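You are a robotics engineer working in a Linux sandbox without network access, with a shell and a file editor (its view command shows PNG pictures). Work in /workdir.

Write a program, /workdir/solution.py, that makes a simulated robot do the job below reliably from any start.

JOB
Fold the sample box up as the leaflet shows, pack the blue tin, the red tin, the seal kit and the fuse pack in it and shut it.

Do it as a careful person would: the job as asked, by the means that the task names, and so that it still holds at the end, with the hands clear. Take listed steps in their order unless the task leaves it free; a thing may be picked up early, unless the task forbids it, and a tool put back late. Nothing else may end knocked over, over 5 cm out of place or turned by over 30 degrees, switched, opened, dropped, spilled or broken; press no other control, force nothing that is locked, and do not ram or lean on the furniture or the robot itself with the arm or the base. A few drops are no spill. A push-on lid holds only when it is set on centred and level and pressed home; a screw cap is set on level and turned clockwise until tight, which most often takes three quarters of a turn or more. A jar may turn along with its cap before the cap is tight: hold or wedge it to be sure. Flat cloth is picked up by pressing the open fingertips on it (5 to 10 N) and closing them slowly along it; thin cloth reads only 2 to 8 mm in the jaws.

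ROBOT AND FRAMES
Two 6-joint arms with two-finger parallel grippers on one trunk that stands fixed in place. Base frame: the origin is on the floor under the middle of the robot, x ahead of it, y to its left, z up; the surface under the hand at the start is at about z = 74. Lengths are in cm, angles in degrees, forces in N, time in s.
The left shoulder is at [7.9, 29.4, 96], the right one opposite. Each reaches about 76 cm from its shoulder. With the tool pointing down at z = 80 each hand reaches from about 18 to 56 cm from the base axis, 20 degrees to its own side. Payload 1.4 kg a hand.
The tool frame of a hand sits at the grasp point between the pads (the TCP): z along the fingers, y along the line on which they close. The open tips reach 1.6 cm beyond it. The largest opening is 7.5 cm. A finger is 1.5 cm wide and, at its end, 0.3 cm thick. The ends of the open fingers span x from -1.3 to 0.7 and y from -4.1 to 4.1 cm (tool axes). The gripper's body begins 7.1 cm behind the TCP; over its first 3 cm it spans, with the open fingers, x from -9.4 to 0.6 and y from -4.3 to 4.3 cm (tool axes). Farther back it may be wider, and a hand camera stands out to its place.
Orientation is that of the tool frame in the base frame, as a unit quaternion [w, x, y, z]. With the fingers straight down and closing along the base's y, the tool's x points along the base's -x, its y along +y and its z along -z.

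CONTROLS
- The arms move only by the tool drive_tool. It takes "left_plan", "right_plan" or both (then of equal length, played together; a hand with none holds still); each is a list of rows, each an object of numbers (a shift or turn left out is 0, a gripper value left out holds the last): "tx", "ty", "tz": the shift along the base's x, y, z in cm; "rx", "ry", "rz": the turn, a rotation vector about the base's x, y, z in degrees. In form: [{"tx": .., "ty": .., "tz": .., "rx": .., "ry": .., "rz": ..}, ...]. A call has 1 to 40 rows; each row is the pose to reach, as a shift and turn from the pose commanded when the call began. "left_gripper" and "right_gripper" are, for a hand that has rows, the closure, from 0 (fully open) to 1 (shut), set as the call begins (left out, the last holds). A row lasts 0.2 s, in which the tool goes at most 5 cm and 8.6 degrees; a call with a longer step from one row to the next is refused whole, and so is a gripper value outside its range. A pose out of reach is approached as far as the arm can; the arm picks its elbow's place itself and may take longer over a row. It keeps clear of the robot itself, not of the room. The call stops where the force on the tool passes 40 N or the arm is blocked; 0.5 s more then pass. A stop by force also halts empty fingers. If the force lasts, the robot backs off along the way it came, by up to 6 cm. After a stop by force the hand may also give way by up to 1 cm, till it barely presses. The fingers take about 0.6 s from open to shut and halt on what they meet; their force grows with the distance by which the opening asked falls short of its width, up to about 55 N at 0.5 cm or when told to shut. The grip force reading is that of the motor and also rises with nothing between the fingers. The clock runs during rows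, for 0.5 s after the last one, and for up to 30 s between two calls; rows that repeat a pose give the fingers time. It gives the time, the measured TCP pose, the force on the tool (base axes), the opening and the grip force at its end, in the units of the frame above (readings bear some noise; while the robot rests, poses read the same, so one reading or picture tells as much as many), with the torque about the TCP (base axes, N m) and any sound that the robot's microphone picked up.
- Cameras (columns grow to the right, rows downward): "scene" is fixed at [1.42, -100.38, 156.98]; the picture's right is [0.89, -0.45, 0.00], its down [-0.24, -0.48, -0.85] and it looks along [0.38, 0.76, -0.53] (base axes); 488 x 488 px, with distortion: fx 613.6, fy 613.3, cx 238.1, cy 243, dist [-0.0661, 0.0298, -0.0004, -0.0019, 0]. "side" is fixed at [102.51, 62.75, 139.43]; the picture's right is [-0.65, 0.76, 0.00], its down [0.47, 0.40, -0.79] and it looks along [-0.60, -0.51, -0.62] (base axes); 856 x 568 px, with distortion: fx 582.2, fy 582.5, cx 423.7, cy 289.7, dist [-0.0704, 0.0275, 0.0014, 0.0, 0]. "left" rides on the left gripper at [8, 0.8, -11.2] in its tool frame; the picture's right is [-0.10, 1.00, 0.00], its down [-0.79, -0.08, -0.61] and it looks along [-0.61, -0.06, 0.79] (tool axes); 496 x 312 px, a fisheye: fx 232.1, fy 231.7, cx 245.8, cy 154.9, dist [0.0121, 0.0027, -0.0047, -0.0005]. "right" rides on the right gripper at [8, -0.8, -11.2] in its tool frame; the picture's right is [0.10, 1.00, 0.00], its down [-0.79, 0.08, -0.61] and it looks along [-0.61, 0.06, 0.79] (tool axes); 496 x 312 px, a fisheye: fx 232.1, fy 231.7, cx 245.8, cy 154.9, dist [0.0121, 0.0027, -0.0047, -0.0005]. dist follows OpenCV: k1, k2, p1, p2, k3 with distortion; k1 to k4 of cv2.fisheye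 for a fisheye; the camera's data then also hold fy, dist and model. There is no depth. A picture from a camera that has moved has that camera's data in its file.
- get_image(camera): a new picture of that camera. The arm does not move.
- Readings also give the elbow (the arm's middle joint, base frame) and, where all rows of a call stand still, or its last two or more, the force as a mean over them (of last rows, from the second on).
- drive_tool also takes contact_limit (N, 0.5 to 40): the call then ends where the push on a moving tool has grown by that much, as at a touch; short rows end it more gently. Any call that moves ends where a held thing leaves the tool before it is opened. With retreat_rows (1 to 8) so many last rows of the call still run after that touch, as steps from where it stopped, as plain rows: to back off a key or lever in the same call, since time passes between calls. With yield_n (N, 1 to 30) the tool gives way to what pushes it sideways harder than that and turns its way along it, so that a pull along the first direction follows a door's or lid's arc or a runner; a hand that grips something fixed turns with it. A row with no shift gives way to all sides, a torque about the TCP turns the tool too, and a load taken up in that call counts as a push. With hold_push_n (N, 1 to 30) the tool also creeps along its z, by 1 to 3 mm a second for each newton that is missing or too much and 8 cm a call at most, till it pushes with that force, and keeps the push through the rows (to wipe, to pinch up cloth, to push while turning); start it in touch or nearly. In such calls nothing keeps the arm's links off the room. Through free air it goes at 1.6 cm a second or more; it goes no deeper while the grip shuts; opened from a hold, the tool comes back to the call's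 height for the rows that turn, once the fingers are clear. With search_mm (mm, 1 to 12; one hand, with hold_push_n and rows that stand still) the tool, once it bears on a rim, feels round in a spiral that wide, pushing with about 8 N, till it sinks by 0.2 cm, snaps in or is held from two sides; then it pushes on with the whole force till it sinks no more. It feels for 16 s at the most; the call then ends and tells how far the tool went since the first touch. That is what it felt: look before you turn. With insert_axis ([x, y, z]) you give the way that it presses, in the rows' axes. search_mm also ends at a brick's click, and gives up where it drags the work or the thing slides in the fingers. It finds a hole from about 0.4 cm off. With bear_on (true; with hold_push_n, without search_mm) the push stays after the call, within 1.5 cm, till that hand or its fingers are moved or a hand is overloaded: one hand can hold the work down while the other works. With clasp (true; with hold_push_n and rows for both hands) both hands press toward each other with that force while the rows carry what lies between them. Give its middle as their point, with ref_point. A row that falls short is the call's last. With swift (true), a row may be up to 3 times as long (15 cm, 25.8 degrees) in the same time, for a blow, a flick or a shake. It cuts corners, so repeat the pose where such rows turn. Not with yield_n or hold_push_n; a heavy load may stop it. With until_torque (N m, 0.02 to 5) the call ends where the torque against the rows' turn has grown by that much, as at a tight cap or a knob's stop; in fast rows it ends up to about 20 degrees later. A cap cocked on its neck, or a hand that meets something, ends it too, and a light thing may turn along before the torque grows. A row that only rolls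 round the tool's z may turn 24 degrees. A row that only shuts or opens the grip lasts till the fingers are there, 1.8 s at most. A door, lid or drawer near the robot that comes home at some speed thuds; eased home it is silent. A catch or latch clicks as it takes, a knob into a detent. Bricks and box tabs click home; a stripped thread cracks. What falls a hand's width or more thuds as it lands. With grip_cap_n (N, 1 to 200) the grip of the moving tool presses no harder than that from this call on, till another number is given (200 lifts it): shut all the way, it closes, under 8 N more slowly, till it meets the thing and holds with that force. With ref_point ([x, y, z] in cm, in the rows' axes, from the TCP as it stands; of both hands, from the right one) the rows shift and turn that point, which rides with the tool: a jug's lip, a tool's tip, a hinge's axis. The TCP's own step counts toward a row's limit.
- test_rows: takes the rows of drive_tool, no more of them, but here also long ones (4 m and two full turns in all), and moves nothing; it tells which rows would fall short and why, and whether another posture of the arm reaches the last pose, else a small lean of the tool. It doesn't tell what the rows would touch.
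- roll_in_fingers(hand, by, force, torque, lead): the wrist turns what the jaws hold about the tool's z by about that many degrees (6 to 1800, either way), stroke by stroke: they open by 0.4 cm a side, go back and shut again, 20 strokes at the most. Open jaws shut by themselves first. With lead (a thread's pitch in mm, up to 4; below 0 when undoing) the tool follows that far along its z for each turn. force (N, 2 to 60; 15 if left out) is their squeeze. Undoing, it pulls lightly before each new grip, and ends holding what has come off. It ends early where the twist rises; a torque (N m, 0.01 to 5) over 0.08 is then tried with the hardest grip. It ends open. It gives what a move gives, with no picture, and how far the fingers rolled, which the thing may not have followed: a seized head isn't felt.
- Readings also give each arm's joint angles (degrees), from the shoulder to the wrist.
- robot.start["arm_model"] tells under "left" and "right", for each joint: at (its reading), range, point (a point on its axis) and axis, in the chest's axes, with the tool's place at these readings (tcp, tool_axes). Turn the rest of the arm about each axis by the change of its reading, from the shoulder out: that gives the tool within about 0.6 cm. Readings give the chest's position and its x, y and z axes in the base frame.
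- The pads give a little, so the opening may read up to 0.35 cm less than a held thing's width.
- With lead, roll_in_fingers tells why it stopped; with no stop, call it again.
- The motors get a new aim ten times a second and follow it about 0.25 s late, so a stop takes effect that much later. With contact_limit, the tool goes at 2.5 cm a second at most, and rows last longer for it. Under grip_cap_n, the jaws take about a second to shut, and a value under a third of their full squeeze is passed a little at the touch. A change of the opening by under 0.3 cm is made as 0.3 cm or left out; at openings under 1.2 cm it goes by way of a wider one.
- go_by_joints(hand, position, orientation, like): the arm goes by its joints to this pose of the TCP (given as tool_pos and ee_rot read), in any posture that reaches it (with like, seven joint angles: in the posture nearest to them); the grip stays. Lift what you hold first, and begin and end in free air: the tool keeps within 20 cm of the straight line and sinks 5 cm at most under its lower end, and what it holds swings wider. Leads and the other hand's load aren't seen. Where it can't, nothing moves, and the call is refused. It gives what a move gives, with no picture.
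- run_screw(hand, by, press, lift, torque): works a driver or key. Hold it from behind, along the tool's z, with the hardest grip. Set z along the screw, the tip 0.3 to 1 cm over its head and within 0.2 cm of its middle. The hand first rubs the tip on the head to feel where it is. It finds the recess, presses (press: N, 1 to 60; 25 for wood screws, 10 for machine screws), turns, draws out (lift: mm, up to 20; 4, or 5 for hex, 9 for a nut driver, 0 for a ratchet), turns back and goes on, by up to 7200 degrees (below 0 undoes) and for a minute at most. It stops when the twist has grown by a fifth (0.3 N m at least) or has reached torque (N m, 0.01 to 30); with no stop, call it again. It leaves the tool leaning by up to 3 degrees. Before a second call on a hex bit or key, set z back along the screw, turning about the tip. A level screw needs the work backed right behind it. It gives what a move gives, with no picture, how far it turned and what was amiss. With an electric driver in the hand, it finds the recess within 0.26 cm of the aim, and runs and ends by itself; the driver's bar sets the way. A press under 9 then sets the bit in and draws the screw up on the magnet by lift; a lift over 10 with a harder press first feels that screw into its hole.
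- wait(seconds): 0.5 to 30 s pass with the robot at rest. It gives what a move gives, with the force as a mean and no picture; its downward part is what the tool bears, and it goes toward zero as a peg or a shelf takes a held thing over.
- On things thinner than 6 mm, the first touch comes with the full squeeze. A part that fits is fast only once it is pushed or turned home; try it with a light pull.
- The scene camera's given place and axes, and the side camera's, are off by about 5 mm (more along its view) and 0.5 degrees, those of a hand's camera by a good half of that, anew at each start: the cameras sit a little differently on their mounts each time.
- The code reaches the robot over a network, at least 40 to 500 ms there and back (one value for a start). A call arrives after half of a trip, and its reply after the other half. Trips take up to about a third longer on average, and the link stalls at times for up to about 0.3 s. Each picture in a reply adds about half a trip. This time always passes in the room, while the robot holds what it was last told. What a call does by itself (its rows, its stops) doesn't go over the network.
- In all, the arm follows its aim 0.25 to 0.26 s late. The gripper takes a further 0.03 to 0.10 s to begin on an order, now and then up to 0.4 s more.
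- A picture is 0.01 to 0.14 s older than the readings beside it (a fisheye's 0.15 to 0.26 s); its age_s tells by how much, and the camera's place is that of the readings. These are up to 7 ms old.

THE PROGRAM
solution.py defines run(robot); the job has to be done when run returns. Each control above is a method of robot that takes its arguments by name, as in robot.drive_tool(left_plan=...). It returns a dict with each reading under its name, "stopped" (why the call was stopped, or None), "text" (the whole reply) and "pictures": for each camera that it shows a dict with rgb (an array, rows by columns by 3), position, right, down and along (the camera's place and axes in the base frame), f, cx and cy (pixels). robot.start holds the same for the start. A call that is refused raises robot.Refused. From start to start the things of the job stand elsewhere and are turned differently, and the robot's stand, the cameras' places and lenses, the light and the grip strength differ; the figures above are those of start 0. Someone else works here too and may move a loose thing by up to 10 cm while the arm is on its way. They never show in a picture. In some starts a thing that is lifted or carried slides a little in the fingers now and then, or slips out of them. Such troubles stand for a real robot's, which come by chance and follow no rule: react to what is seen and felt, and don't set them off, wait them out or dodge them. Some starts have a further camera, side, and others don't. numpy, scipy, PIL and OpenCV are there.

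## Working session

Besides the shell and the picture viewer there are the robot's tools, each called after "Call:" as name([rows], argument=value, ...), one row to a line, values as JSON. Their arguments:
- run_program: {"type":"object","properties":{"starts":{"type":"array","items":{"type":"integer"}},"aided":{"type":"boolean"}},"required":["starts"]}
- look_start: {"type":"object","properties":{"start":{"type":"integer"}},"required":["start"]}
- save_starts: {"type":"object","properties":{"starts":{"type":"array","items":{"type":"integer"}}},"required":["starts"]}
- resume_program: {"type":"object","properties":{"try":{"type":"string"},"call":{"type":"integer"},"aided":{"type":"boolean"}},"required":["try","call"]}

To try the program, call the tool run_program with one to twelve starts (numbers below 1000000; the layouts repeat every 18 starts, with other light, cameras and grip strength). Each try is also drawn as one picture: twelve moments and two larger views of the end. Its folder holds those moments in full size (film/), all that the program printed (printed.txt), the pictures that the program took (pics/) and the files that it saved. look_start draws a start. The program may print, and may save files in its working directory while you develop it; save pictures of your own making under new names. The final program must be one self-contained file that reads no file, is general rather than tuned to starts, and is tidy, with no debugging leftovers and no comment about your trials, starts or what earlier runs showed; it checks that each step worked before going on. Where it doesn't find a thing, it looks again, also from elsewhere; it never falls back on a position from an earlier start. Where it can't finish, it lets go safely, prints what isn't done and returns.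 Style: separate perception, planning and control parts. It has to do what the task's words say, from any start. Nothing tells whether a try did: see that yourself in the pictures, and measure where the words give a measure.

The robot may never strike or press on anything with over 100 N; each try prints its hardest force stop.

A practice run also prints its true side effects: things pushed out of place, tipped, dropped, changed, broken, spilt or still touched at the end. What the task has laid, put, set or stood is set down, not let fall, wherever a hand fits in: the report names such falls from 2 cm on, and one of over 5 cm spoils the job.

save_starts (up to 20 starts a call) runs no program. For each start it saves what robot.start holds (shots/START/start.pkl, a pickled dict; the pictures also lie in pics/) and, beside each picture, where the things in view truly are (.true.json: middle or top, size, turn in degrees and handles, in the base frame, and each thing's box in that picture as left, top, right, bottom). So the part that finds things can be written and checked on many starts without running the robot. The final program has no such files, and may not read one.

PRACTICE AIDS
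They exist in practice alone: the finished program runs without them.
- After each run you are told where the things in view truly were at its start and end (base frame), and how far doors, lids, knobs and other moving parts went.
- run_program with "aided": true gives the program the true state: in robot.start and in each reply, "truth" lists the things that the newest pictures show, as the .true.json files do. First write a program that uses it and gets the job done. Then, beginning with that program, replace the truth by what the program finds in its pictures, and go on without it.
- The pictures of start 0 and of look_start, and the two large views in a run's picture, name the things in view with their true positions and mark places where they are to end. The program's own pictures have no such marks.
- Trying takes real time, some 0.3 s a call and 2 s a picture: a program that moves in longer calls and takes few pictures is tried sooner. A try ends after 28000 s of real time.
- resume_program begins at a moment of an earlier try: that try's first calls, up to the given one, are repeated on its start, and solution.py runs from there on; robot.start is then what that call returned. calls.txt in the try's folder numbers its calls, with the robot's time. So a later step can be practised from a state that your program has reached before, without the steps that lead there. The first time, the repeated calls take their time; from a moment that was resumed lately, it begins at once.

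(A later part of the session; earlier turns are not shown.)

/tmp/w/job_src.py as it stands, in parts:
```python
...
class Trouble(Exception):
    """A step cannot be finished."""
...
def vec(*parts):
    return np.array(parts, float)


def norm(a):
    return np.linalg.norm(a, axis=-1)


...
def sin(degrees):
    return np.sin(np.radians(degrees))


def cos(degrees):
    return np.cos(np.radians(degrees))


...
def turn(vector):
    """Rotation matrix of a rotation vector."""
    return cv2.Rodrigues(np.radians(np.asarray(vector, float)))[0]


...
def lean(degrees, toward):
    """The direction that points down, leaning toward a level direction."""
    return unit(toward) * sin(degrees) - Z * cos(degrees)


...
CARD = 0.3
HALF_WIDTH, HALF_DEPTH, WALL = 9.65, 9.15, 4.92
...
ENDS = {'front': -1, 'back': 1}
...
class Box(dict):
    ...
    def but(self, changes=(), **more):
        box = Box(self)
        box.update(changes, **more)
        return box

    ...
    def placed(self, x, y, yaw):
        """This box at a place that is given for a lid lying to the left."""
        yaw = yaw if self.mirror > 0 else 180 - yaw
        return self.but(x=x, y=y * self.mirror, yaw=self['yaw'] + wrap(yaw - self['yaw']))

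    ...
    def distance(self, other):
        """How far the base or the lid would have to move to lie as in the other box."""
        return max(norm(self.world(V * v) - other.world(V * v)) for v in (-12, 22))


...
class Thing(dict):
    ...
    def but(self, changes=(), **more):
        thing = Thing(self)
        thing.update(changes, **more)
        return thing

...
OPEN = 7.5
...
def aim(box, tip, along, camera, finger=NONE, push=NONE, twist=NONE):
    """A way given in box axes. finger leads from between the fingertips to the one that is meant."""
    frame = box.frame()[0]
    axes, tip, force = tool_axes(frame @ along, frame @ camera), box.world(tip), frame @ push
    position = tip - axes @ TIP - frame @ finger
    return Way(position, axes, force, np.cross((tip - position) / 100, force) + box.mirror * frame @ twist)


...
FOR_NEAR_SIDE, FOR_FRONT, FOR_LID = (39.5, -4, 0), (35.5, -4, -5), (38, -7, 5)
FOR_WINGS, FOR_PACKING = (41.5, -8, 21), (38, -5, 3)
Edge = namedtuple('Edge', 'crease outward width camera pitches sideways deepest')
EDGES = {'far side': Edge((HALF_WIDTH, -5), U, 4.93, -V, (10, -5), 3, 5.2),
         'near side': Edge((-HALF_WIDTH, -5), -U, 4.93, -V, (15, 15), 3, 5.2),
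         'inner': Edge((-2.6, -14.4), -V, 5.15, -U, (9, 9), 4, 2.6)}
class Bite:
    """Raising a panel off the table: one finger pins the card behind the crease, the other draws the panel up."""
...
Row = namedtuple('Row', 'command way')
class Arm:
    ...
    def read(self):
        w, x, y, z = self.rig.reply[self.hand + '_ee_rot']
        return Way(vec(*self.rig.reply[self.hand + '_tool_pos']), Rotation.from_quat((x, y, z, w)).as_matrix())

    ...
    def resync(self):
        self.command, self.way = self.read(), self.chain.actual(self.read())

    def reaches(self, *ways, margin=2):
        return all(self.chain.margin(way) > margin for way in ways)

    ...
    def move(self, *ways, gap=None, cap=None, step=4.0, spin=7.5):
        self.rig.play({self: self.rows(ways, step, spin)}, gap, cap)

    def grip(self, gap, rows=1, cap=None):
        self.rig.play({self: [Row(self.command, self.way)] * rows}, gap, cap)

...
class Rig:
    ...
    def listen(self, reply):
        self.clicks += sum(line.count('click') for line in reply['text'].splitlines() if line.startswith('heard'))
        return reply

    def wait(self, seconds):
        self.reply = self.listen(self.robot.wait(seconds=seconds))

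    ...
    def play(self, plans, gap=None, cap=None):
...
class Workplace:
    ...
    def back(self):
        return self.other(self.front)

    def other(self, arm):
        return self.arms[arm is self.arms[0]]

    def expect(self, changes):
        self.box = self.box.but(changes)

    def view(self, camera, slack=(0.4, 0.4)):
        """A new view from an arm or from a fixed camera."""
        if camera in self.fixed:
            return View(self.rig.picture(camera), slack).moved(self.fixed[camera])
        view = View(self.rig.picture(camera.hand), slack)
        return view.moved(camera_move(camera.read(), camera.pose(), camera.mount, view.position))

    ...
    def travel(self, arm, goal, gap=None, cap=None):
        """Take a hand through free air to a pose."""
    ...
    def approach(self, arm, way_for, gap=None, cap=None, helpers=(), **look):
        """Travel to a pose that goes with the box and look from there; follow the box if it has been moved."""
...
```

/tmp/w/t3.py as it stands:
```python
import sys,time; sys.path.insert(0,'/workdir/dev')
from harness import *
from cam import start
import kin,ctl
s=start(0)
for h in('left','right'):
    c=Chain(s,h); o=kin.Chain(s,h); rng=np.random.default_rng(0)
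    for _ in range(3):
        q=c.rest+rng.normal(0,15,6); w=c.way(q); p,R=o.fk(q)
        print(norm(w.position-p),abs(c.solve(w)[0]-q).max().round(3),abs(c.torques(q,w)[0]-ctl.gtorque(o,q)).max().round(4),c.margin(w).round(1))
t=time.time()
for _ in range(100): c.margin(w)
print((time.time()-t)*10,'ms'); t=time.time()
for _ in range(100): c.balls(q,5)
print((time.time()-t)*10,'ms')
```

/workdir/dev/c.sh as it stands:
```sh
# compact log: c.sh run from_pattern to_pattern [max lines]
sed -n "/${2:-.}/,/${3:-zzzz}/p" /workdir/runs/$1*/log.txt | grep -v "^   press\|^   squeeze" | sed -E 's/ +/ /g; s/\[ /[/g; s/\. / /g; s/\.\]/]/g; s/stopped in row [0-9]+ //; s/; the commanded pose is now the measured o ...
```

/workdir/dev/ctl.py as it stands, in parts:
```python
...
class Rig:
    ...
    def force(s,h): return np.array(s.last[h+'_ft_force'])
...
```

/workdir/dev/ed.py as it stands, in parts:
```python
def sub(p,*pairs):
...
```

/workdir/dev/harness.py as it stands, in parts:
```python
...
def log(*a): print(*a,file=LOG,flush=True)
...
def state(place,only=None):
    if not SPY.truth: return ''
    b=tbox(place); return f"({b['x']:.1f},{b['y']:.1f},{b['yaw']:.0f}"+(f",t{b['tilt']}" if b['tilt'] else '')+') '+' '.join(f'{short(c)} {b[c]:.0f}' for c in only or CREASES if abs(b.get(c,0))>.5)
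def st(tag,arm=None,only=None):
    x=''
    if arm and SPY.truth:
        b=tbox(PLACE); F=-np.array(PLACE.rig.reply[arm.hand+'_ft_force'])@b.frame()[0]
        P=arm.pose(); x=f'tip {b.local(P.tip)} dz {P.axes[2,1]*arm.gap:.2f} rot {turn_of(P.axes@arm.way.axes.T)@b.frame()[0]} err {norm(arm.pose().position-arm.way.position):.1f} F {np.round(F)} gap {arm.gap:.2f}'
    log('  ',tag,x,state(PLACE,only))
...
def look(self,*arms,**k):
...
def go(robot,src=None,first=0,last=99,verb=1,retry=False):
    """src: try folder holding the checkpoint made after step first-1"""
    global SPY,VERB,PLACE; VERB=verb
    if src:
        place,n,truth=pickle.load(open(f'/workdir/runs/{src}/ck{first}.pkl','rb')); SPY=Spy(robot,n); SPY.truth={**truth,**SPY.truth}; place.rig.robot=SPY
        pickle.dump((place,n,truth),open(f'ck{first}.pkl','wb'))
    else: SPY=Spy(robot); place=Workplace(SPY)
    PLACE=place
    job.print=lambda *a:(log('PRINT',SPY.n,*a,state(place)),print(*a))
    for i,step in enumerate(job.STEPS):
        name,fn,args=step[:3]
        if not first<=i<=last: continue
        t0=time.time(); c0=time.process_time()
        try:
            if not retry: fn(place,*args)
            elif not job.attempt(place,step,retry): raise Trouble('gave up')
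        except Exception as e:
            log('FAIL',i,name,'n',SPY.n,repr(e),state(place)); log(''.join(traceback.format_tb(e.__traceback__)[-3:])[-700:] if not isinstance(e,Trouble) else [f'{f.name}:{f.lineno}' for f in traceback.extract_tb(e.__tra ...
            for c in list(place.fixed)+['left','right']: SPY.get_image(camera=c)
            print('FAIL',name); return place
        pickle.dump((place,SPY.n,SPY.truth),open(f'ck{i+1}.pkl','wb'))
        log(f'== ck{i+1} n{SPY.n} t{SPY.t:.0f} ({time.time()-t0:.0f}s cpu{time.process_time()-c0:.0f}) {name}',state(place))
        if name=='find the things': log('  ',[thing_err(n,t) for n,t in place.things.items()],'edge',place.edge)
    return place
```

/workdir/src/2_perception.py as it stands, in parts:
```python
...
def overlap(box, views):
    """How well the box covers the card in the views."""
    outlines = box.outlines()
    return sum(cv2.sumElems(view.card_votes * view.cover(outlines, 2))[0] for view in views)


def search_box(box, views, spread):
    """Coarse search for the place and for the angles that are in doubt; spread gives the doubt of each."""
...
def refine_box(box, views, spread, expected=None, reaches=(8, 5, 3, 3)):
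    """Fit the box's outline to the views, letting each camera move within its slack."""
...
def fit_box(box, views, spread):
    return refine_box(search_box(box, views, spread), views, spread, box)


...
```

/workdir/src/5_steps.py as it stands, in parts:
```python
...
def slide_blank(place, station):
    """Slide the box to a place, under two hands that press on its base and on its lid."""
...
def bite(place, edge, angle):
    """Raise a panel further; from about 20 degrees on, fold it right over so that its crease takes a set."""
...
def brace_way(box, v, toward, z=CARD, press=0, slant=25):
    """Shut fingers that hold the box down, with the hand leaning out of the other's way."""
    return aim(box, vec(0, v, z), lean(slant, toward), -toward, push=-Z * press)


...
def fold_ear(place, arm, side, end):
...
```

```bash
cd /workdir && grep -h "TEXT" runs/0[6-8]*/log.txt | sed -E 's/ +TEXT [0-9]+ [0-9.]+ //; s/[0-9]+(\.[0-9]+)?/N/g' | cut -c1-230 | sort | uniq -c | sort -rn | head -20; for s in 0 4 8; do echo "### $s"; sh dev/c.sh 082_start$s "ck3" "FAIL" 46 | cut -c1-140; done
```

```text
      3 ['stopped in row N (right hand): the held thing left the tool; the commanded pose is now the measured one']
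      3 ['stopped in row N (right hand): the force on the tool passed its limit at N N (the readings are from after the stop); the commanded pose is now the measured one']
      3 ['heard: click, click']
      2 ['right SHORT: row N (row N: joint N at its end (N is at the shoulder); short by N cm and N degrees)']
      1 ['stopped in row N (right hand): the arm was blocked (hand on something outside); the commanded pose is now the measured one']
      1 ['stopped in row N (left hand): the arm was blocked (hand on something outside); the commanded pose is now the measured one']
      1   TEXT N ['stopped in row N (right hand): the held thing left the tool; the commanded pose is now the measured one']
      1   TEXT N ['left SHORT: row N (row N: joint N at its end (N is at the shoulder); short by N cm and N degrees)']
### 0
== ck3 n75 t98 make room (46.0,0.4,6) 
 look 80 v1 s0.87 e(0.4,0.2,1) at(46.0,0.4,6)
 look 107 v3 s0.86 e(0.4,0.2,-0) at(39.0,-3.8,0) ns 1/0
 rock 26 fold 1.1 tip [-11.2 -5.8 1.9] dz 2.66 err 0.5 F [5 1 -25] gap 6.10 (39.0,-3.8,0) ns 39
 look 118 v3 s0.84 e(0.3,0.3,0) at(39.0,-3.8,0) ns 19/18
 rock 36 fold 1.0 tip [-12.1 -5.8 2.2] dz 2.84 err 2.2 F [7 -0 -25] gap 4.36 (39.7,-3.7,1) ns 60
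 look 131 v3 s0.83 e(0.1,0.3,0) at(39.8,-3.7,1) ns 29/32
 rock 36 fold 1.1 tip [-8.9 -5.9 1.2] dz 0.77 err 1.2 F [4 1 -24] gap 1.23 (39.7,-3.7,1) ns 137
 look 144 v3 s0.90 e(0.1,0.4,0) at(39.8,-3.7,1) ns 77/79
 rock 36 fold 2.0 tip [-6.7 -5.8 1.6] dz 1.36 err 1.5 F [-4 -1 -23] gap 2.13 (39.7,-3.7,1) ns 149
 look 157 v3 s0.73 e(0.1,0.3,0) at(39.8,-3.7,1) ns 69/90
 rock 36 fold 1.9 tip [-6.5 -6 1.3] dz 1.14 err 1.1 F [-1 -0 -23] gap 1.85 (39.8,-3.7,1) ns 158
 look 170 v3 s0.75 e(0.0,0.4,0) at(39.8,-3.7,1) ns 71/94
 TEXT 176 253.4 ['(right hand): the held thing left the tool']
PRINT 176 raise the near side: a move was cut short ((right hand): the held thing left the tool) (39.9,-3.7,1) ns 133 nfe -39 nbe -39
 look 186 v3 s0.74 e(0.6,0.7,-0) at(41.7,-4.7,4) ns 74/94
 look 191 v1 s0.81 e(0.5,0.2,-0) at(41.7,-4.7,4)
 look 245 v3 s0.69 e(0.2,0.2,1) at(39.9,-3.8,3) ns 66/94
 rock 36 fold 1.9 tip [-5.3 -5.6 1.1] dz 1.15 err 0.9 F [1 1 -34] gap 2.06 (39.9,-3.8,3) ns 162
 look 258 v3 s0.69 e(0.1,0.2,1) at(40.0,-3.8,3) ns 49/96
 TEXT 259 368.9 ['(right hand): the force on the tool passed its limit at 40 N']
PRINT 259 raise the near side: a move was cut short ((right hand): the force on the tool passed its limit at 40 N) (40.0,-3.8,3) ns 96 nfe -
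 look 269 v3 s0.73 e(0.5,0.5,1) at(40.0,-3.8,3) ns 68/96
 look 287 v3 s0.71 e(0.2,0.3,0) at(39.3,-3.8,1) ns 69/96
 rock 36 fold 1.9 tip [-6.3 -5.8 1.3] dz 1.16 err 0.9 F [9 2 -24] gap 1.92 (39.2,-3.8,1) ns 159
 look 300 v3 s0.72 e(-0.0,0.4,1) at(39.2,-3.8,1) ns 70/96
 rock 36 fold 2.0 tip [-6.1 -5.7 1.3] dz 1.22 err 0.7 F [1 -2 -24] gap 2.02 (39.2,-3.8,1) ns 158
 look 313 v3 s0.72 e(-0.0,0.3,1) at(39.2,-3.8,1) ns 39/96
 rock 36 fold 1.3 tip [-8 -6 1.1] dz 0.88 err 0.9 F [3 0 -24] gap 1.48 (39.2,-3.8,1) ns 152
 look 326 v3 s0.69 e(0.0,0.3,1) at(39.2,-3.8,1) ns 41/96
 rock 36 fold 1.3 tip [-7.9 -5.8 1.1] dz 0.81 err 0.9 F [4 1 -24] gap 1.33 (39.1,-3.8,1) ns 154
 look 339 v3 s0.70 e(0.1,0.3,1) at(39.1,-3.8,1) ns 56/96
 rock 36 fold 1.6 tip [-7.2 -5.9 1.3] dz 1.15 err 0.9 F [4 1 -25] gap 1.91 (39.1,-3.8,1) ns 153
 look 352 v3 s0.71 e(0.0,0.2,1) at(39.1,-3.8,1) ns 41/96
 rock 36 fold 1.3 tip [-7.9 -5.7 1.1] dz 0.88 err 0.8 F [6 2 -25] gap 1.47 (39.0,-3.8,1) ns 153
 look 365 v3 s0.69 e(-0.0,0.2,1) at(39.0,-3.8,1) ns 57/96
 rock 36 fold 1.7 tip [-6.8 -5.7 1.2] dz 0.98 err 0.8 F [5 0 -25] gap 1.64 (39.0,-3.8,1) ns 159
 look 379 v3 s0.71 e(0.0,0.3,1) at(39.0,-3.8,1) ns 71/96
 rock 36 fold 2.0 tip [-6.1 -5.8 1.3] dz 1.20 err 0.9 F [5 1 -24] gap 1.98 (39.0,-3.8,1) ns 159
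 look 392 v3 s0.70 e(0.1,0.2,1) at(39.0,-3.8,1) ns 42/96
 rock 36 fold 1.3 tip [-8 -5.9 1.1] dz 0.86 err 0.9 F [2 1 -24] gap 1.43 (39.0,-3.8,1) ns 153
 look 405 v3 s0.73 e(0.1,0.2,1) at(39.0,-3.8,1) ns 41/96
 rock 36 fold 1.3 tip [-7.9 -5.8 1.1] dz 0.80 err 1.1 F [3 0 -24] gap 1.32 (38.7,-3.8,1) ns 153
PRINT 414 raise the near side: the near side does not stay up (38.7,-3.8,1) ns 96 nfe -44 nbe -44
FAIL 3 raise the near side n 419 Trouble('gave up') (38.7,-3.8,1) ns 96 nfe -44 nbe -44
### 4
== ck3 n91 t136 make room (40.9,2.1,169) 
 look 119 v3 s0.90 e(0.1,0.2,0) at(39.8,4.0,-180) ns -0/0
 rock 26 fold 1.1 tip [-11 -5.6 2 ] dz -2.74 err 0.6 F [8 1 -26] gap 6.12 (39.7,4.0,-180) ns 38
 look 130 v3 s0.94 e(0.1,0.2,-0) at(39.7,4.0,-180) ns 16/17
 rock 36 fold 1.0 tip [-10.6 -5.8 2.4] dz -3.26 err 0.8 F [6 1 -22] gap 5.50 (39.7,4.0,-180) ns 67
 look 141 v3 s0.88 e(-0.0,0.4,-0) at(39.7,4.0,-180) ns 33/35
 rock 36 fold 1.2 tip [-8.7 -5.7 1.3] dz -0.73 err 1.4 F [3 -1 -24] gap 1.15 (39.5,4.1,-180) ns 138
 look 154 v3 s0.84 e(0.1,0.4,-0) at(39.6,4.1,-180) ns 80/81
 rock 36 fold 2.0 tip [-6.6 -5.8 1.7] dz -1.30 err 1.4 F [-3 -2 -23] gap 2.04 (39.6,4.1,-180) ns 149
 look 167 v3 s0.79 e(-0.0,0.2,-0) at(39.7,4.2,-180) ns 88/90
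== ck4 n167 t254 raise the near side (39.7,4.2,-180) ns 90 nfe -28 nbe -28
 look 186 v3 s0.71 e(0.1,0.1,0) at(36.5,3.9,-177) fs -1/0
 rock 16 fold 1.4 tip [10.7 -5.1 1.4] dz 1.73 err 0.6 F [-6 -1 -24] gap 6.24 (37.0,3.9,-178) fs 24 ns 90
 look 198 v3 s0.63 e(0.2,0.2,-1) at(36.8,3.9,-178) fs 8/8
 rock 26 fold 1.1 tip [10.4 -4.8 1.9] dz 2.54 err 0.9 F [-4 1 -25] gap 5.78 (37.2,4.0,-178) fs 44 ns 90
 look 210 v4 s0.61 e(0.1,0.4,-1) at(37.0,4.0,-178) fs 21/22
 TEXT 216 341.8 ['(left hand): the arm was blocked (hand on something outside)']
PRINT 216 raise the far side: a move was cut short ((left hand): the arm was blocked (hand on something outside)) (37.4,3.9,-178) fs 60 ns 9
 look 226 v3 s0.73 e(0.0,-0.0,-0) at(36.9,3.7,-177) fs 27/29
 look 246 v3 s0.61 e(0.2,0.5,-1) at(36.6,4.1,-176) fs 31/29
 rock 32 fold 1.2 tip [9.8 -4.3 1 ] dz 0.83 err 2.2 F [-7 4 -24] gap 1.44 (36.4,4.0,-175) fs 14 ns 90
 look 261 v4 s0.49 e(-0.5,0.2,0) at(35.1,3.6,-173) fs 42/15
 rock 36 fold 1.3 tip [9.2 -4.3 1 ] dz 0.99 err 1.6 F [-6 2 -26] gap 1.63 (35.1,3.6,-173) fs 13 ns 90
 look 274 v4 s0.48 e(-0.4,0.2,-0) at(34.1,3.3,-172) fs 41/13
 rock 36 fold 1.3 tip [9.2 -4.4 1 ] dz 0.88 err 1.6 F [-7 2 -26] gap 1.46 (34.1,3.3,-172) fs 13 ns 90
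 look 287 v4 s0.46 e(-0.4,0.4,0) at(33.0,2.9,-170) fs 39/13
 rock 36 fold 1.3 tip [9.4 -4.4 1.1] dz 0.70 err 1.8 F [-6 2 -26] gap 1.13 (33.0,2.9,-170) fs 12 ns 90
 look 302 v1 s0.70 e(-0.0,0.1,-1) at(32.0,2.5,-169)
 look 328 v4 s0.49 e(-0.4,0.3,-0) at(35.5,3.8,-174) fs 46/12
 rock 36 fold 1.4 tip [6.8 -4.6 0.7] dz 0.78 err 0.9 F [2 3 -32] gap 1.39 (35.6,3.7,-174) fs 12 ns 90
 look 342 v4 s0.48 e(-0.2,0.3,-0) at(35.4,3.7,-173) fs 36/12
 rock 36 fold 1.2 tip [9.4 -4.4 1.1] dz 0.95 err 2.0 F [-6 3 -25] gap 1.51 (35.4,3.6,-173) fs 12 ns 90
 look 357 v4 s0.55 e(0.1,0.3,0) at(34.4,3.3,-171) fs 13/12
 rock 36 fold 1.0 tip [10.4 -4.6 2.1] dz 2.96 err 1.1 F [-5 2 -27] gap 4.99 (34.4,3.3,-171) fs 56 ns 90
 look 368 v3 s0.61 e(0.1,0.3,-1) at(33.8,3.1,-171) fs 25/25
 rock 36 fold 1.1 tip [10.5 -5 1.9] dz 2.53 err 2.1 F [-7 3 -26] gap 4.03 (33.8,3.0,-170) fs 69 ns 90
 look 382 v4 s0.59 e(0.0,0.2,-1) at(32.8,2.4,-169) fs 39/37
 rock 36 fold 1.3 tip [7.5 -4.9 0.9] dz 0.76 err 1.0 F [-5 3 -28] gap 1.25 (33.4,2.6,-169) fs 136 ns 90
 look 411 v3 s0.63 e(-0.0,0.4,0) at(35.0,3.5,-172) fs 77/75
== ck5 n411 t658 raise the far side (35.0,3.5,-172) fs 75 ffe -1 fbe -1 fw 1 ns 90 nfe -28 nbe -28
 look 423 v3 s0.57 e(0.1,0.1,0) at(35.0,3.5,-172)
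PRINT 425 fold the front ears in: the far front ear is not between the fingers (35.0,3.5,-172) fs 75 ffe 6 fbe -1 fw 1 ns 90 nfe -28 nbe -28
 look 436 v3 s0.80 e(0.0,0.0,0) at(34.2,3.4,-170) ffe -0/-0 nfe -26/-27
 look 442 v2 s0.69 e(0.1,0.4,0) at(34.2,3.4,-170)
 look 446 v1 s0.64 e(0.3,0.1,0) at(34.2,3.4,-170)
PRINT 448 fold the front ears in: the far front ear is not between the fingers (34.2,3.4,-170) fs 79 ffe 5 fbe -1 fw 1 ns 90 nfe -27 nbe -28
### 8
== ck3 n77 t132 make room (36.0,-8.8,-2) 
 look 97 v3 s0.91 e(-0.2,0.3,0) at(39.5,-4.4,0) ns -0/0
 rock 26 fold 1.1 tip [-10.9 -5.7 1.9] dz 2.72 err 1.0 F [6 1 -25] gap 5.91 (39.2,-4.4,0) ns 38
 look 108 v3 s0.84 e(-0.3,0.4,1) at(39.2,-4.4,0) ns 13/18
 rock 36 fold 1.0 tip [-10.4 -5.8 2.3] dz 3.13 err 1.1 F [7 2 -25] gap 5.18 (38.9,-4.5,0) ns 70
 look 119 v3 s0.88 e(-0.5,0.4,1) at(38.9,-4.5,0) ns 36/38
 TEXT 125 230.5 ['(right hand): the held thing left the tool']
PRINT 125 raise the near side: a move was cut short ((right hand): the held thing left the tool) (38.6,-4.9,-1) ns 111 nfe -1 nbe -1
 look 135 v3 s0.78 e(-0.4,0.4,1) at(40.5,-4.7,1) ns 68/71
 look 154 v3 s0.81 e(-0.2,0.3,1) at(40.1,-4.0,1) ns 71/71
 rock 36 fold 2.0 tip [-3.4 -4.7 1 ] dz 0.90 err 1.8 F [-2 1 -32] gap 1.75 (40.1,-4.0,1) ns 60
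 look 167 v3 s0.78 e(-0.3,0.4,1) at(39.7,-4.1,1) ns 55/55
 rock 36 fold 1.6 tip [-5.1 -5.2 0.9] dz 0.70 err 1.2 F [5 2 -33] gap 1.32 (39.8,-4.1,0) ns 27
 look 180 v3 s0.65 e(-0.3,0.4,1) at(39.8,-4.2,1) ns 45/26
 TEXT 181 330.1 ['(right hand): the force on the tool passed its limit at 40 N']
PRINT 181 raise the near side: a move was cut short ((right hand): the force on the tool passed its limit at 40 N) (39.9,-4.1,1) front 1 fbe
 look 191 v3 s0.82 e(-0.4,0.4,1) at(39.8,-4.1,1) ns 19/24
 look 199 v3 s0.88 e(-0.3,0.3,1) at(39.8,-4.1,1) ns 22/24
 TEXT 206 379.8 ['(right hand): the held thing left the tool']
PRINT 206 raise the near side: a move was cut short ((right hand): the held thing left the tool) (39.5,-4.5,-1) fbe 1 ns 119 nfe -1 nbe -1 n
FAIL 3 raise the near side n 213 Trouble('gave up') (41.6,-4.3,0) fbe 1 ns 67 nfe -1 nbe -1 nw 1
```

```bash
cd /workdir && cat dev/dry.py dev/ed.py dev/t3.py | cut -c1-240; ls dev; cat dev/lk.py | cut -c1-200
```

```text
import sys,time; sys.path.insert(0,'/workdir/dev')
import harness
from harness import *
REC=[]
def mock(place):
    def play(plans,gap=None,cap=None):
        rig=place.rig; rig.reply=dict(rig.reply); st=traceback.extract_stack()
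        f=[x for x in st if x.filename=='job_src.py' and x.name not in('move','grip','play','both','travel','approach')][-1]; tr=any(x.name=='travel' for x in st)
        for arm,rows in plans.items():
            other=[a for a in place.arms if a is not arm][0].balls()
            g=arm.gap if gap is None else gap
            for r in rows:
                b=arm.chain.balls(arm.chain.solve(r.command)[0],g)
                REC.append((f.name,f.lineno,arm.hand[0],tr,arm.chain.margin(r.way),(norm(b[:,None,:3]-other[:,:3])-b[:,3:]-other[:,3]).min()))
            arm.command,arm.way=rows[-1]; w=arm.chain.way(arm.chain.drive(arm.way)[0]); q=Rotation.from_matrix(w.axes).as_quat()
            rig.reply[arm.hand+'_tool_pos']=list(w.position); rig.reply[arm.hand+'_ee_rot']=[q[3],*q[:3]]
            if gap is not None: rig.reply[arm.hand+'_finger_gap']=gap if gap>0 else {'roll_front':.9,'take_tray':.9,'click_home':.9}.get(f.name,.21)
        if f.name=='click_home' and gap==0: rig.clicks=2
    place.rig.play=play; place.rig.wait=lambda s:0; place.look=lambda *a,**k:0
    for a in place.arms: a.allows=lambda r:True
def run(place,fn,*args):
    REC.clear(); t=time.time(); err=''
    try: fn(place,*args)
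    except Trouble as e: err=str(e)+str([f.lineno for f in traceback.extract_tb(e.__traceback__)[1:]])
    w=[r for r in REC if not r[3]] or REC or [('',0,'',0,99,99)]; m=min(w,key=lambda r:r[4]); o=min(w,key=lambda r:r[5])
    return f'{m[4]:.0f}@{m[2]}{m[1]} arms {o[5]:.0f}@{o[1]} rows {sum(r[3] for r in REC)} {err}'
def load(src,k):
    place=pickle.load(open(f'/workdir/runs/{src}/ck{k}.pkl','rb'))[0]; mock(place); return place
def sub(p,*pairs):
    p='/workdir/src/'+{1:'1_model',2:'2_perception',3:'3_planning',4:'4_control',5:'5_steps'}[p]+'.py'
    s=open(p).read()
    for a,b in zip(pairs[::2],pairs[1::2]):
        if isinstance(a,tuple):
            i=s.index(a[0]); j=s.index(a[1],i) if a[1] else len(s); s=s[:i]+b+s[j:]
        else:
            assert a in s,a
            s=s.replace(a,b)
    open(p,'w').write(s)
"""refit saved looks with the present code; prints those that differ much from the truth"""
import sys; sys.path.insert(0,'/workdir/dev')
from lk import *
from multiprocessing import Pool
def one(p):
    d,views,ims=load(p)
    if not d['truth']: return
    k=d['k']; cr=k.get('creases',()); b0=Box(d['before']); t=Box(d['truth'])
    ex={f'{c[:-5]} {e} ear':18 for c in cr if c.endswith('side') and b0[c]>60 for e in ENDS}; f=fit_box(b0,views,{'x':1.5,'y':1.5,'yaw':3,**{c:35 if c.endswith('side') and b0[c]>60 else k.get('doubt',12) for c in cr},**ex}); cr=[*cr,*ex]
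    e=lambda b:np.r_[((t.world(NONE)-b.world(NONE))@t.frame()[0])[:2],wrap(t['yaw']-b['yaw'])]
    return p.split('/')[-3][:12],int(p.split('/')[-1][:-4]),len(views),e(Box(d['after'])),e(f.box),f.support,[(short(c),round(d['after'][c]),round(f.box[c]),round(t[c])) for c in cr],max(f.doubt['x'],f.doubt['y'])
if __name__=='__main__':
    ps=[p for a in sys.argv[1:] for p in sorted(glob.glob(f'/workdir/runs/{a}*/looks/*.pkl'))]
    R=[r for r in Pool(2).map(one,ps) if r]
    for st in sorted({r[0][4:] for r in R}):
        Q=[r for r in R if r[0][4:]==st]; bias=np.median([r[4] for r in Q],0)
        for i,name in ((3,'old'),(4,'new')): print(st,name,'rms',np.sqrt(np.mean([(r[i]-bias)**2 for r in Q],0)).round(2).tolist(),'crease',np.sqrt(np.mean([(c[i-2]-c[3])**2 for r in Q for c in r[6]])).round(1),end='; ')
        print('support',np.mean([r[5] for r in Q]).round(2),len(Q))
        for r in Q:
            if norm((r[4]-bias)[:2])>.55 or r[5]<.45 or any(abs(c[2]-c[3])>(9 if c[0][-1]=='e' else 5) for c in r[6]): print('  ',r[0][:3],r[1],'v',r[2],r[3]-bias,r[4]-bias,'%.2f'%r[5],'%.2f'%r[7],*r[6])
__pycache__
c.sh
cal1.py
cal2.py
cal3.py
cal_all.pkl
cam.py
ctl.py
dry.py
ed.py
geo.py
grip.py
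harness.py
joints.txt
kfit.py
kin.py
l.sh
lid.py
lk.py
log.txt
model.py
mont.py
ov.py
rig.py
s.sh
scan1.py
steps.py
t.py
t1.py
t2.py
t3.py
tips.py
top.py
v.py
"""lk.py run n [n..]: draw looks with the fitted (green) and true (red) outlines"""
import sys; sys.path.insert(0,'/workdir/dev')
import os; os.chdir('/tmp/w')
from harness import *
def load(path):
    d=pickle.load(open(path,'rb')); views=[]; ims=[]
    for pos,axes,slack,raw in d['cams']:
        raw=dict(raw,rgb=cv2.imdecode(raw['rgb'],1)[...,::-1].copy()); v=View(raw,(1,1)); v.position,v.axes,v.slack=pos,axes,slack; views.append(v); ims.append(raw['rgb'])
    return d,views,ims
def draw(im,v,box,col,s=1):
    for o in box.outlines(): cv2.polylines(im,[np.int32(v.project(o)*s*16)],True,col,1,cv2.LINE_AA,4)
if __name__=='__main__':
    out=[]
    for n in sys.argv[2:]:
        n,_,which=n.partition(':')
        d,views,ims=load(glob.glob(f'/workdir/runs/{sys.argv[1]}*/looks/{n}.pkl')[0])
        for i,(v,im) in enumerate(zip(views,ims)):
            if which and str(i) not in which: continue
            im=im.copy(); draw(im,v,Box(d['after']),(0,255,0))
            if im.shape[0]!=312:
                p=v.project(np.vstack(Box(d['after']).outlines())); c=(p.min(0)+p.max(0))/2; s=min(2.2,300/np.ptp(p[:,1]),480/np.ptp(p[:,0]))
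                im=cv2.warpAffine(im,np.array([[s,0,248-s*c[0]],[0,s,156-s*c[1]]]),(496,312))
            cv2.putText(im,n,(4,16),0,.5,(255,0,0)); out.append(im)
    while len(out)%2 and len(out)>1: out.append(out[0]*0)
    cv2.imwrite('/tmp/w/a.png',(np.vstack([np.hstack(out[i:i+2]) for i in range(0,len(out),2)]))[...,::-1])
```

```bash
cd /workdir && cat > /tmp/e.py <<'EOF'
import sys; sys.path.insert(0,'/workdir/dev')
from ed import sub
sub(3,"""EDGES = {'far side': Edge((HALF_WIDTH, -5), U, 4.93, -V, (10, -5), 3, 5.2),
         'near side': Edge((-HALF_WIDTH, -5), -U, 4.93, -V, (15, 15), 3, 5.2),""",
"""EDGES = {'far side': Edge((HALF_WIDTH, -5), U, 4.93, -V, (10, -5), 3, 3.9),
         'near side': Edge((-HALF_WIDTH, -5), -U, 4.93, -V, (15, 15), 3, 3.9),""",
("        reach = edge.width * max(0, cos(angle))","    def rocked("),
'''        self.depth = min(edge.deepest, 6.65 - edge.width * cos(max(0, angle - 8)))
        self.span = self.depth + edge.width * max(0, cos(angle))

    def way(self, rock=-2, gap=OPEN, height=0, press=0, moment=0, out=0):
        edge, hinge = self.edge, np.cross(self.edge.outward, Z)
        rocked = turn(hinge * rock)
        return aim(self.box, vec(*edge.crease, CARD + height) - edge.outward * (self.depth - out),
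                   rocked @ lean(self.pitch, -edge.camera), rocked @ edge.camera, -rocked @ edge.outward * gap / 2,
                   -(Z + edge.outward * edge.sideways / self.PRESS) * press, hinge * moment)

''',
"FOR_NEAR_SIDE, FOR_FRONT, FOR_LID = (39.5, -4, 0), (35.5, -4, -5), (38, -7, 5)\nFOR_WINGS, FOR_PACKING = (41.5, -8, 21), (38, -5, 3)",
"FOR_NEAR_SIDE, FOR_FAR_SIDE, FOR_FRONT = (39.5, -4, 0), (34.5, -4, -5), (35.3, -4, -5)\nFOR_LID, FOR_WINGS, FOR_PACKING = (38, -7, 5), (41.5, -8, 21), (38, -5, 3)",
"[box.placed(*FOR_FRONT), tray.placed(*FOR_LID)]","[box.placed(*FOR_FAR_SIDE), tray.placed(*FOR_LID)]")
sub(4,("    def play(self, plans","class Workplace"),'''    def play(self, plans, gap=None, cap=None):
        """Go through the rows of one or both arms. Card that slides in the fingers doesn't end the move."""
        while any(plans.values()):
            length = min(20, max(map(len, plans.values())))
            played = {arm: (rows + length * [rows[-1] if rows else Row(arm.command, arm.way)])[:length]
                      for arm, rows in plans.items()}
            call = {} if cap is None else {'grip_cap_n': cap}
            for arm, rows in played.items():
                call.update(arm.plan(rows))
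                if gap is not None:
                    call[arm.hand + '_gripper'] = float(np.clip(1 - gap / OPEN, 0, 1))
            self.reply = self.listen(self.robot.drive_tool(**call))
            stopped, text = self.reply['stopped'], self.reply['text']
            for arm, rows in played.items():
                if stopped or f'{arm.hand} hand out of reach' in text:
                    arm.resync()
                else:
                    arm.command, arm.way = rows[-1]
            if 'left the tool' in (stopped or '') and not any(arm.holding for arm in plans):
                done = int(re.search(r'stopped in row (\\d+)', text)[1])
                plans = {arm: arm.rows([row.way for row in rows[done:] or played[arm][-1:]]) for arm, rows in plans.items()}
            elif stopped or 'out of reach' in text:
                raise Trouble(f'a move was cut short ({stopped or "out of reach"})')
            else:
                plans = {arm: rows[length:] for arm, rows in plans.items()}


''',
("    def look(self, *arms","        self.box = fit.box"),'''    def look(self, *arms, creases=None):
        """Find the box anew, and the angles of the creases that are in doubt. The first arm's view decides where it is."""
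        held = any(arm.way.force.any() for arm in self.arms)
        spread = {'x': 1.5, 'y': 1.5, 'yaw': 3, **(creases or {})}
        cameras, views = [*arms, *self.fixed], []
        for camera in cameras:
            views.append(self.view(camera, (0.4, 0.4) if views else (0.1, 0.25)))
            if creases and len(views) < min(3, len(cameras)):
                continue
            fit = fit_box(self.box, views, spread)
            if fit.support > 0.6 and max(fit.doubt['x'], fit.doubt['y']) < 0.4:
                break
        else:
            guesses = [self.box.but(x=self.box['x'] + x, y=self.box['y'] + y) for x in (-6, 0, 6) for y in (-6, 0, 6)]
            guess = max((search_box(guess, views, {'x': 8, 'y': 8, 'yaw': 15}) for guess in guesses),
                        key=lambda guess: overlap(guess, views))
            fit = max(fit, fit_box(guess, views, spread), key=lambda fit: fit.support)
            if fit.support < 0.35:
                raise Trouble('the box is not seen as it should be')
''',
"        held = any(arm.way.force.any() for arm in self.arms)\n","")
sub(1,"import copy\n","import copy\nimport re\n")
sub(2,"Fit = namedtuple('Fit', 'box doubt moves information support')\n","""Fit = namedtuple('Fit', 'box doubt moves information support')


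def doubts(degrees, *creases):
    return dict.fromkeys(creases, degrees)
""")
sub(5,("def bite(place","def brace_way"),'''def bite(place, edge, angle):
    """Raise a panel further; once it stands high enough, fold it right over so that its crease takes a set.

    Tells whether the fingers got as far as that.
    """
    arm, plan = place.front, Bite(place.box, edge, angle)
    cap, out = (12, 0) if angle < 12 else (16, 1)
    rock = next((rock for rock in range(26 if angle < 8 else 36, 14, -2)
                 if arm.reaches(plan.rocked(rock, 6), plan.rocked(rock, 3))), 16)
    arm.move(plan.way(height=6, out=out), plan.way(height=1.2, out=out), gap=OPEN)
    arm.move(plan.way(height=0.7, out=out), plan.way(height=0.5), plan.way(), plan.way(press=plan.PRESS, moment=-0.5), step=1.5); st('press', arm, ['x'])
    arm.grip(plan.span - 2 if angle < 45 else plan.span, cap=cap); st('squeeze', arm, ['x'])
    gap = arm.gap
    folded = (plan.depth * sin(166) + CARD) / sin(166 - rock)
    try:
        arm.move(*[plan.rocked(r, gap - 0.02 * r) for r in np.linspace(0, rock, 5)[1:]], gap=gap - 1.6, cap=cap, spin=8.2)
        while angle > 24 and arm.gap > folded + 0.3:
            gap = arm.gap
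            next_gap = max(folded, gap - 1.3)
            arm.move(plan.rocked(rock, next_gap), plan.rocked(rock, next_gap), gap=next_gap - 0.1, cap=cap + 4, step=0.5)
            if gap - arm.gap < 0.25:
                break
    except Trouble:
        arm.move(plan.rocked(rock, arm.gap))
    st(f'rock {rock} fold {folded:.1f}', arm, ['far side', 'near side', 'top', 'inner']); place.rig.wait(4)
    over = arm.gap < folded + 1
    arm.move(plan.way(10, press=3), gap=OPEN)
    arm.move(plan.way(height=2), plan.way(height=8))
    return over


''',
("def raise_side(place","def fold_ear("),'''def raise_side(place, side):
    name, ears = side + ' side', [f'{side} {end} ear' for end in ENDS]
    station, creases, folds = FOR_FAR_SIDE, doubts(8, name), 0
    if side == 'near':
        station = (max(FOR_NEAR_SIDE[0], place.edge + 16.5) if place.edge < 25.7 else 38.5, *FOR_NEAR_SIDE[1:])
    for count in range(11):
        if place.box.distance(place.box.placed(*station)) > (3 if count else 1.4):
            slide_blank(place, station)
        watch = brace_way(place.box.placed(*station), 22, -V, 13)
        if norm(place.back.way.tip - watch.tip) > 1:
            place.travel(place.back, watch, 0, 15)
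        place.approach(place.front, lambda box: Bite(box, EDGES[name], box[name]).way(height=8), OPEN,
                       helpers=[place.back], creases=creases)
        angle = place.box[name]
        folds += angle > 60
        if angle > (84, 84, 81, 78)[min(folds, 3)]:
            return
        if bite(place, EDGES[name], angle):
            place.expect({name: max(angle, 70)})
            creases = {name: 35, **doubts(18, *ears)}
        else:
            place.expect({name: angle + 13})
            creases = doubts(18, name)
    raise Trouble(f'the {name} does not stay up')


''',
"place.look(arm, creases=[name], doubt=30)","place.look(arm, creases=doubts(30, name))",
"creases=flap, doubt=8)","creases=doubts(8, *flap))",
"creases=flap, doubt=14)","creases=doubts(14, *flap))",
"place.look(arm, holder, creases=['back', 'lid'])","place.look(arm, holder, creases=doubts(12, 'back', 'lid'))",
"creases=['back', name], doubt=6)","creases=doubts(6, 'back', name))",
"creases=['back', name])","creases=doubts(12, 'back', name))",
"creases=['back', 'flap'], doubt=6)","creases=doubts(6, 'back', 'flap'))",
"creases=['back', 'flap'])","creases=doubts(12, 'back', 'flap'))",
"creases=['back', 'lid'], doubt=6)","creases=doubts(6, 'back', 'lid'))",
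"creases=['back', 'lid'])","creases=doubts(12, 'back', 'lid'))",
"creases=step.creases, doubt=30)","creases=doubts(30, *step.creases))",
"[f'{side} side']) for side","[f'{side} side', f'{side} front ear', f'{side} back ear'])\n           for side",
)
EOF
python3 /tmp/e.py && grep -n "creases=" src/5_steps.py | cut -c1-150
python3 - <<'EOF'
s=open('/workdir/dev/harness.py').read()
s=s.replace("cr=k.get('creases',())","cr=k.get('creases') or ()")
s=s.replace("job.print=lambda *a:(log('PRINT',SPY.n,*a,state(place)),print(*a))","job.print=lambda *a:(log('PRINT',SPY.n,*a,state(place)),[st(x.hand,x,['x']) for x in place.arms if SPY.truth and x.way.position[2]<90],print(*a))")
open('/workdir/dev/harness.py','w').write(s)
s=open('/workdir/dev/t3.py').read()
s=s.replace("ex={f'{c[:-5]} {e} ear':18 for c in cr if c.endswith('side') and b0[c]>60 for e in ENDS}; f=fit_box(b0,views,{'x':1.5,'y':1.5,'yaw':3,**{c:35 if c.endswith('side') and b0[c]>60 else k.get('doubt',12) for c in cr},**ex}); cr=[*cr,*ex]",
"cr=cr or {}\n    if not isinstance(cr,dict): cr={**{c:35 if c.endswith('side') and b0[c]>60 else k.get('doubt',12) for c in cr},**{f'{c[:-5]} {e} ear':18 for c in cr if c.endswith('side') and b0[c]>60 for e in ENDS}}\n    f=fit_box(b0,views,{'x':1.5,'y':1.5,'yaw':3,**cr})")
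open('/workdir/dev/t3.py','w').write(s)
EOF
python3 dev/t3.py 082_start4 | cut -c1-200; python3 dev/lk.py 082_start4 261
```

```text
323:                       helpers=[place.back], creases=creases)
362:        place.look(arm, creases=doubts(30, name))
394:        place.approach(arm, lambda box: Bite(box, EDGES['inner'], 0).way(height=8), OPEN, creases=doubts(8, *flap))
407:    place.look(arm, creases=doubts(14, *flap))
518:    place.look(arm, holder, creases=doubts(12, 'back', 'lid'))
556:    place.look(arm, holder, creases=doubts(6, 'back', name))
561:    place.look(arm, holder, creases=doubts(12, 'back', name))
579:    place.look(arm, holder, creases=doubts(6, 'back', 'flap'))
582:    place.look(arm, holder, creases=doubts(12, 'back', 'flap'))
602:    place.approach(holder, lambda box: stop(box, -13, 7), 0, 45, creases=doubts(6, 'back', 'lid'))
613:    place.look(holder, arm, creases=doubts(12, 'back', 'lid'))
647:    place.look(guide, arm, creases=doubts(12, 'back', 'lid'))
707:                place.look(*place.arms, creases=doubts(30, *step.creases))
start4 old rms [0.21, 0.16, 0.32] crease 11.6; start4 new rms [0.28, 0.16, 0.36] crease 12.2; support 0.65 43
   082 130 v 3 [0.  0.1 0.1] [-0.   0.1  0. ] 0.78 0.18 ('ns', 16, 10, 17)
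   082 141 v 3 [-0.1  0.2 -0.1] [-0.2  0.2 -0.1] 0.77 0.19 ('ns', 33, 29, 35)
   082 261 v 4 [-0.6  0.   0.2] [-0.3  0.1  0.3] 0.45 0.27 ('fs', 42, 36, 15) ('ffe', 0, 0, 1) ('fbe', 0, 2, 0)
   082 274 v 4 [-0.5  0.  -0.1] [-0.4  0.  -0.2] 0.45 0.26 ('fs', 41, 40, 13) ('ffe', 0, -3, 1) ('fbe', 0, -4, 0)
   082 287 v 4 [-0.5  0.2  0.4] [-0.5  0.2  0.5] 0.43 0.27 ('fs', 39, 38, 13) ('ffe', 0, -1, 1) ('fbe', 0, -1, 0)
   082 328 v 4 [-0.5  0.2 -0.2] [-0.2  0.  -0.2] 0.45 0.25 ('fs', 46, 36, 12) ('ffe', 0, -4, 1) ('fbe', 0, -14, 0)
   082 342 v 4 [-0.3  0.1 -0.1] [-0.3  0.1 -0. ] 0.44 0.23 ('fs', 36, 38, 12) ('ffe', 0, -2, 1) ('fbe', 0, 3, 0)
   082 357 v 4 [0.  0.2 0.3] [-1.4 -0.   0.9] 0.35 0.27 ('fs', 13, 63, 12) ('ffe', 0, -3, 1) ('fbe', 0, -9, 0)
```

View /tmp/w/a.png

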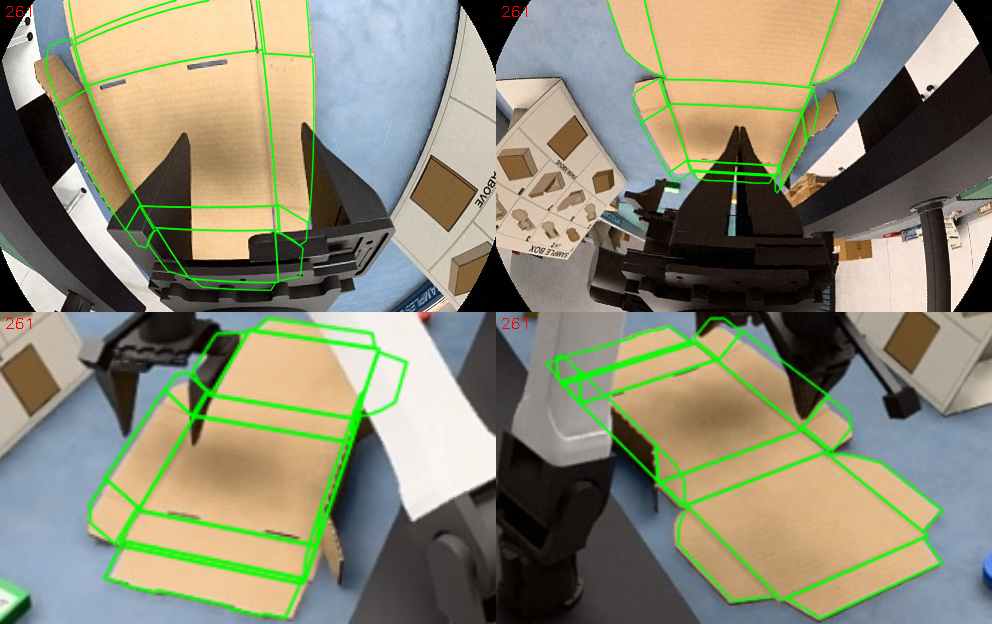

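```bash
cd /workdir && cat > /tmp/e.py <<'EOF'
import sys; sys.path.insert(0,'/workdir/dev')
from ed import sub
sub(2,("def fit_box(box","def fit_camera"),'''def fit_box(box, views, spread):
    """The best fit of the box, tried from several angles of each crease that is in great doubt."""
    fit = refine_box(search_box(box, views, spread), views, spread, box)
    for name in [name for name in CREASES if spread.get(name, 0) > 20]:
        starts = [fit.box.but({name: angle}) for angle in range(0, 121, 20) if 12 < abs(angle - fit.box[name]) < 2 * spread[name]]
        fits = [refine_box(start, views, spread, box) for start in starts]
        fit = max([fit] + fits, key=lambda other: other.support + 0.01 * (other is fit))
    return fit


''')
EOF
python3 /tmp/e.py; time python3 dev/t3.py 082 | cut -c1-170; nproc
```

```text
start0 old rms [0.25, 0.11, 0.41] crease 39.0; start0 new rms [0.13, 0.1, 0.41] crease 1.8; support 0.76 36
   082 269 v 3 [0.  0.2 0. ] [0.1 0.2 0.1] 0.72 0.16 ('ns', 68, 88, 96)
start2 old rms [0.19, 0.19, 0.24] crease 10.6; start2 new rms [0.13, 0.2, 0.23] crease 3.6; support 0.7 33
   082 276 v 2 [-0.5  0.4 -0.3] [-0.1  0.6  0.1] 0.74 0.16
   082 356 v 3 [ 0.1 -0.1 -0.1] [ 0.1  0.2 -0.1] 0.77 0.19 ('front', 51, 52, 52) ('top', 73, 31, 26) ('inner', 89, 69, 75)
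   082 389 v 3 [ 0.2  0.5 -0.1] [ 0.2  0.4 -0. ] 0.76 0.22 ('front', 42, 40, 40) ('top', 9, 18, 29) ('inner', 54, 48, 34)
start4 old rms [0.21, 0.15, 0.32] crease 11.6; start4 new rms [0.12, 0.17, 0.34] crease 1.9; support 0.67 43
   082 130 v 3 [0.  0.1 0.1] [-0.   0.1  0. ] 0.78 0.18 ('ns', 16, 10, 17)
   082 141 v 3 [-0.1  0.2 -0.1] [-0.2  0.2 -0.1] 0.77 0.19 ('ns', 33, 29, 35)
start8 old rms [0.1, 0.11, 0.33] crease 5.4; start8 new rms [0.09, 0.11, 0.36] crease 3.6; support 0.75 13
   082 108 v 3 [-0.   0.1  0.2] [0.1 0.1 0.3] 0.79 0.18 ('ns', 13, 12, 18)
   082 199 v 3 [-0.1 -0.   0. ] [-0.  -0.1  0.2] 0.79 0.18 ('ns', 22, 16, 24)
2
real	0m42.982s
user	1m20.727s
sys	0m0.773s
```

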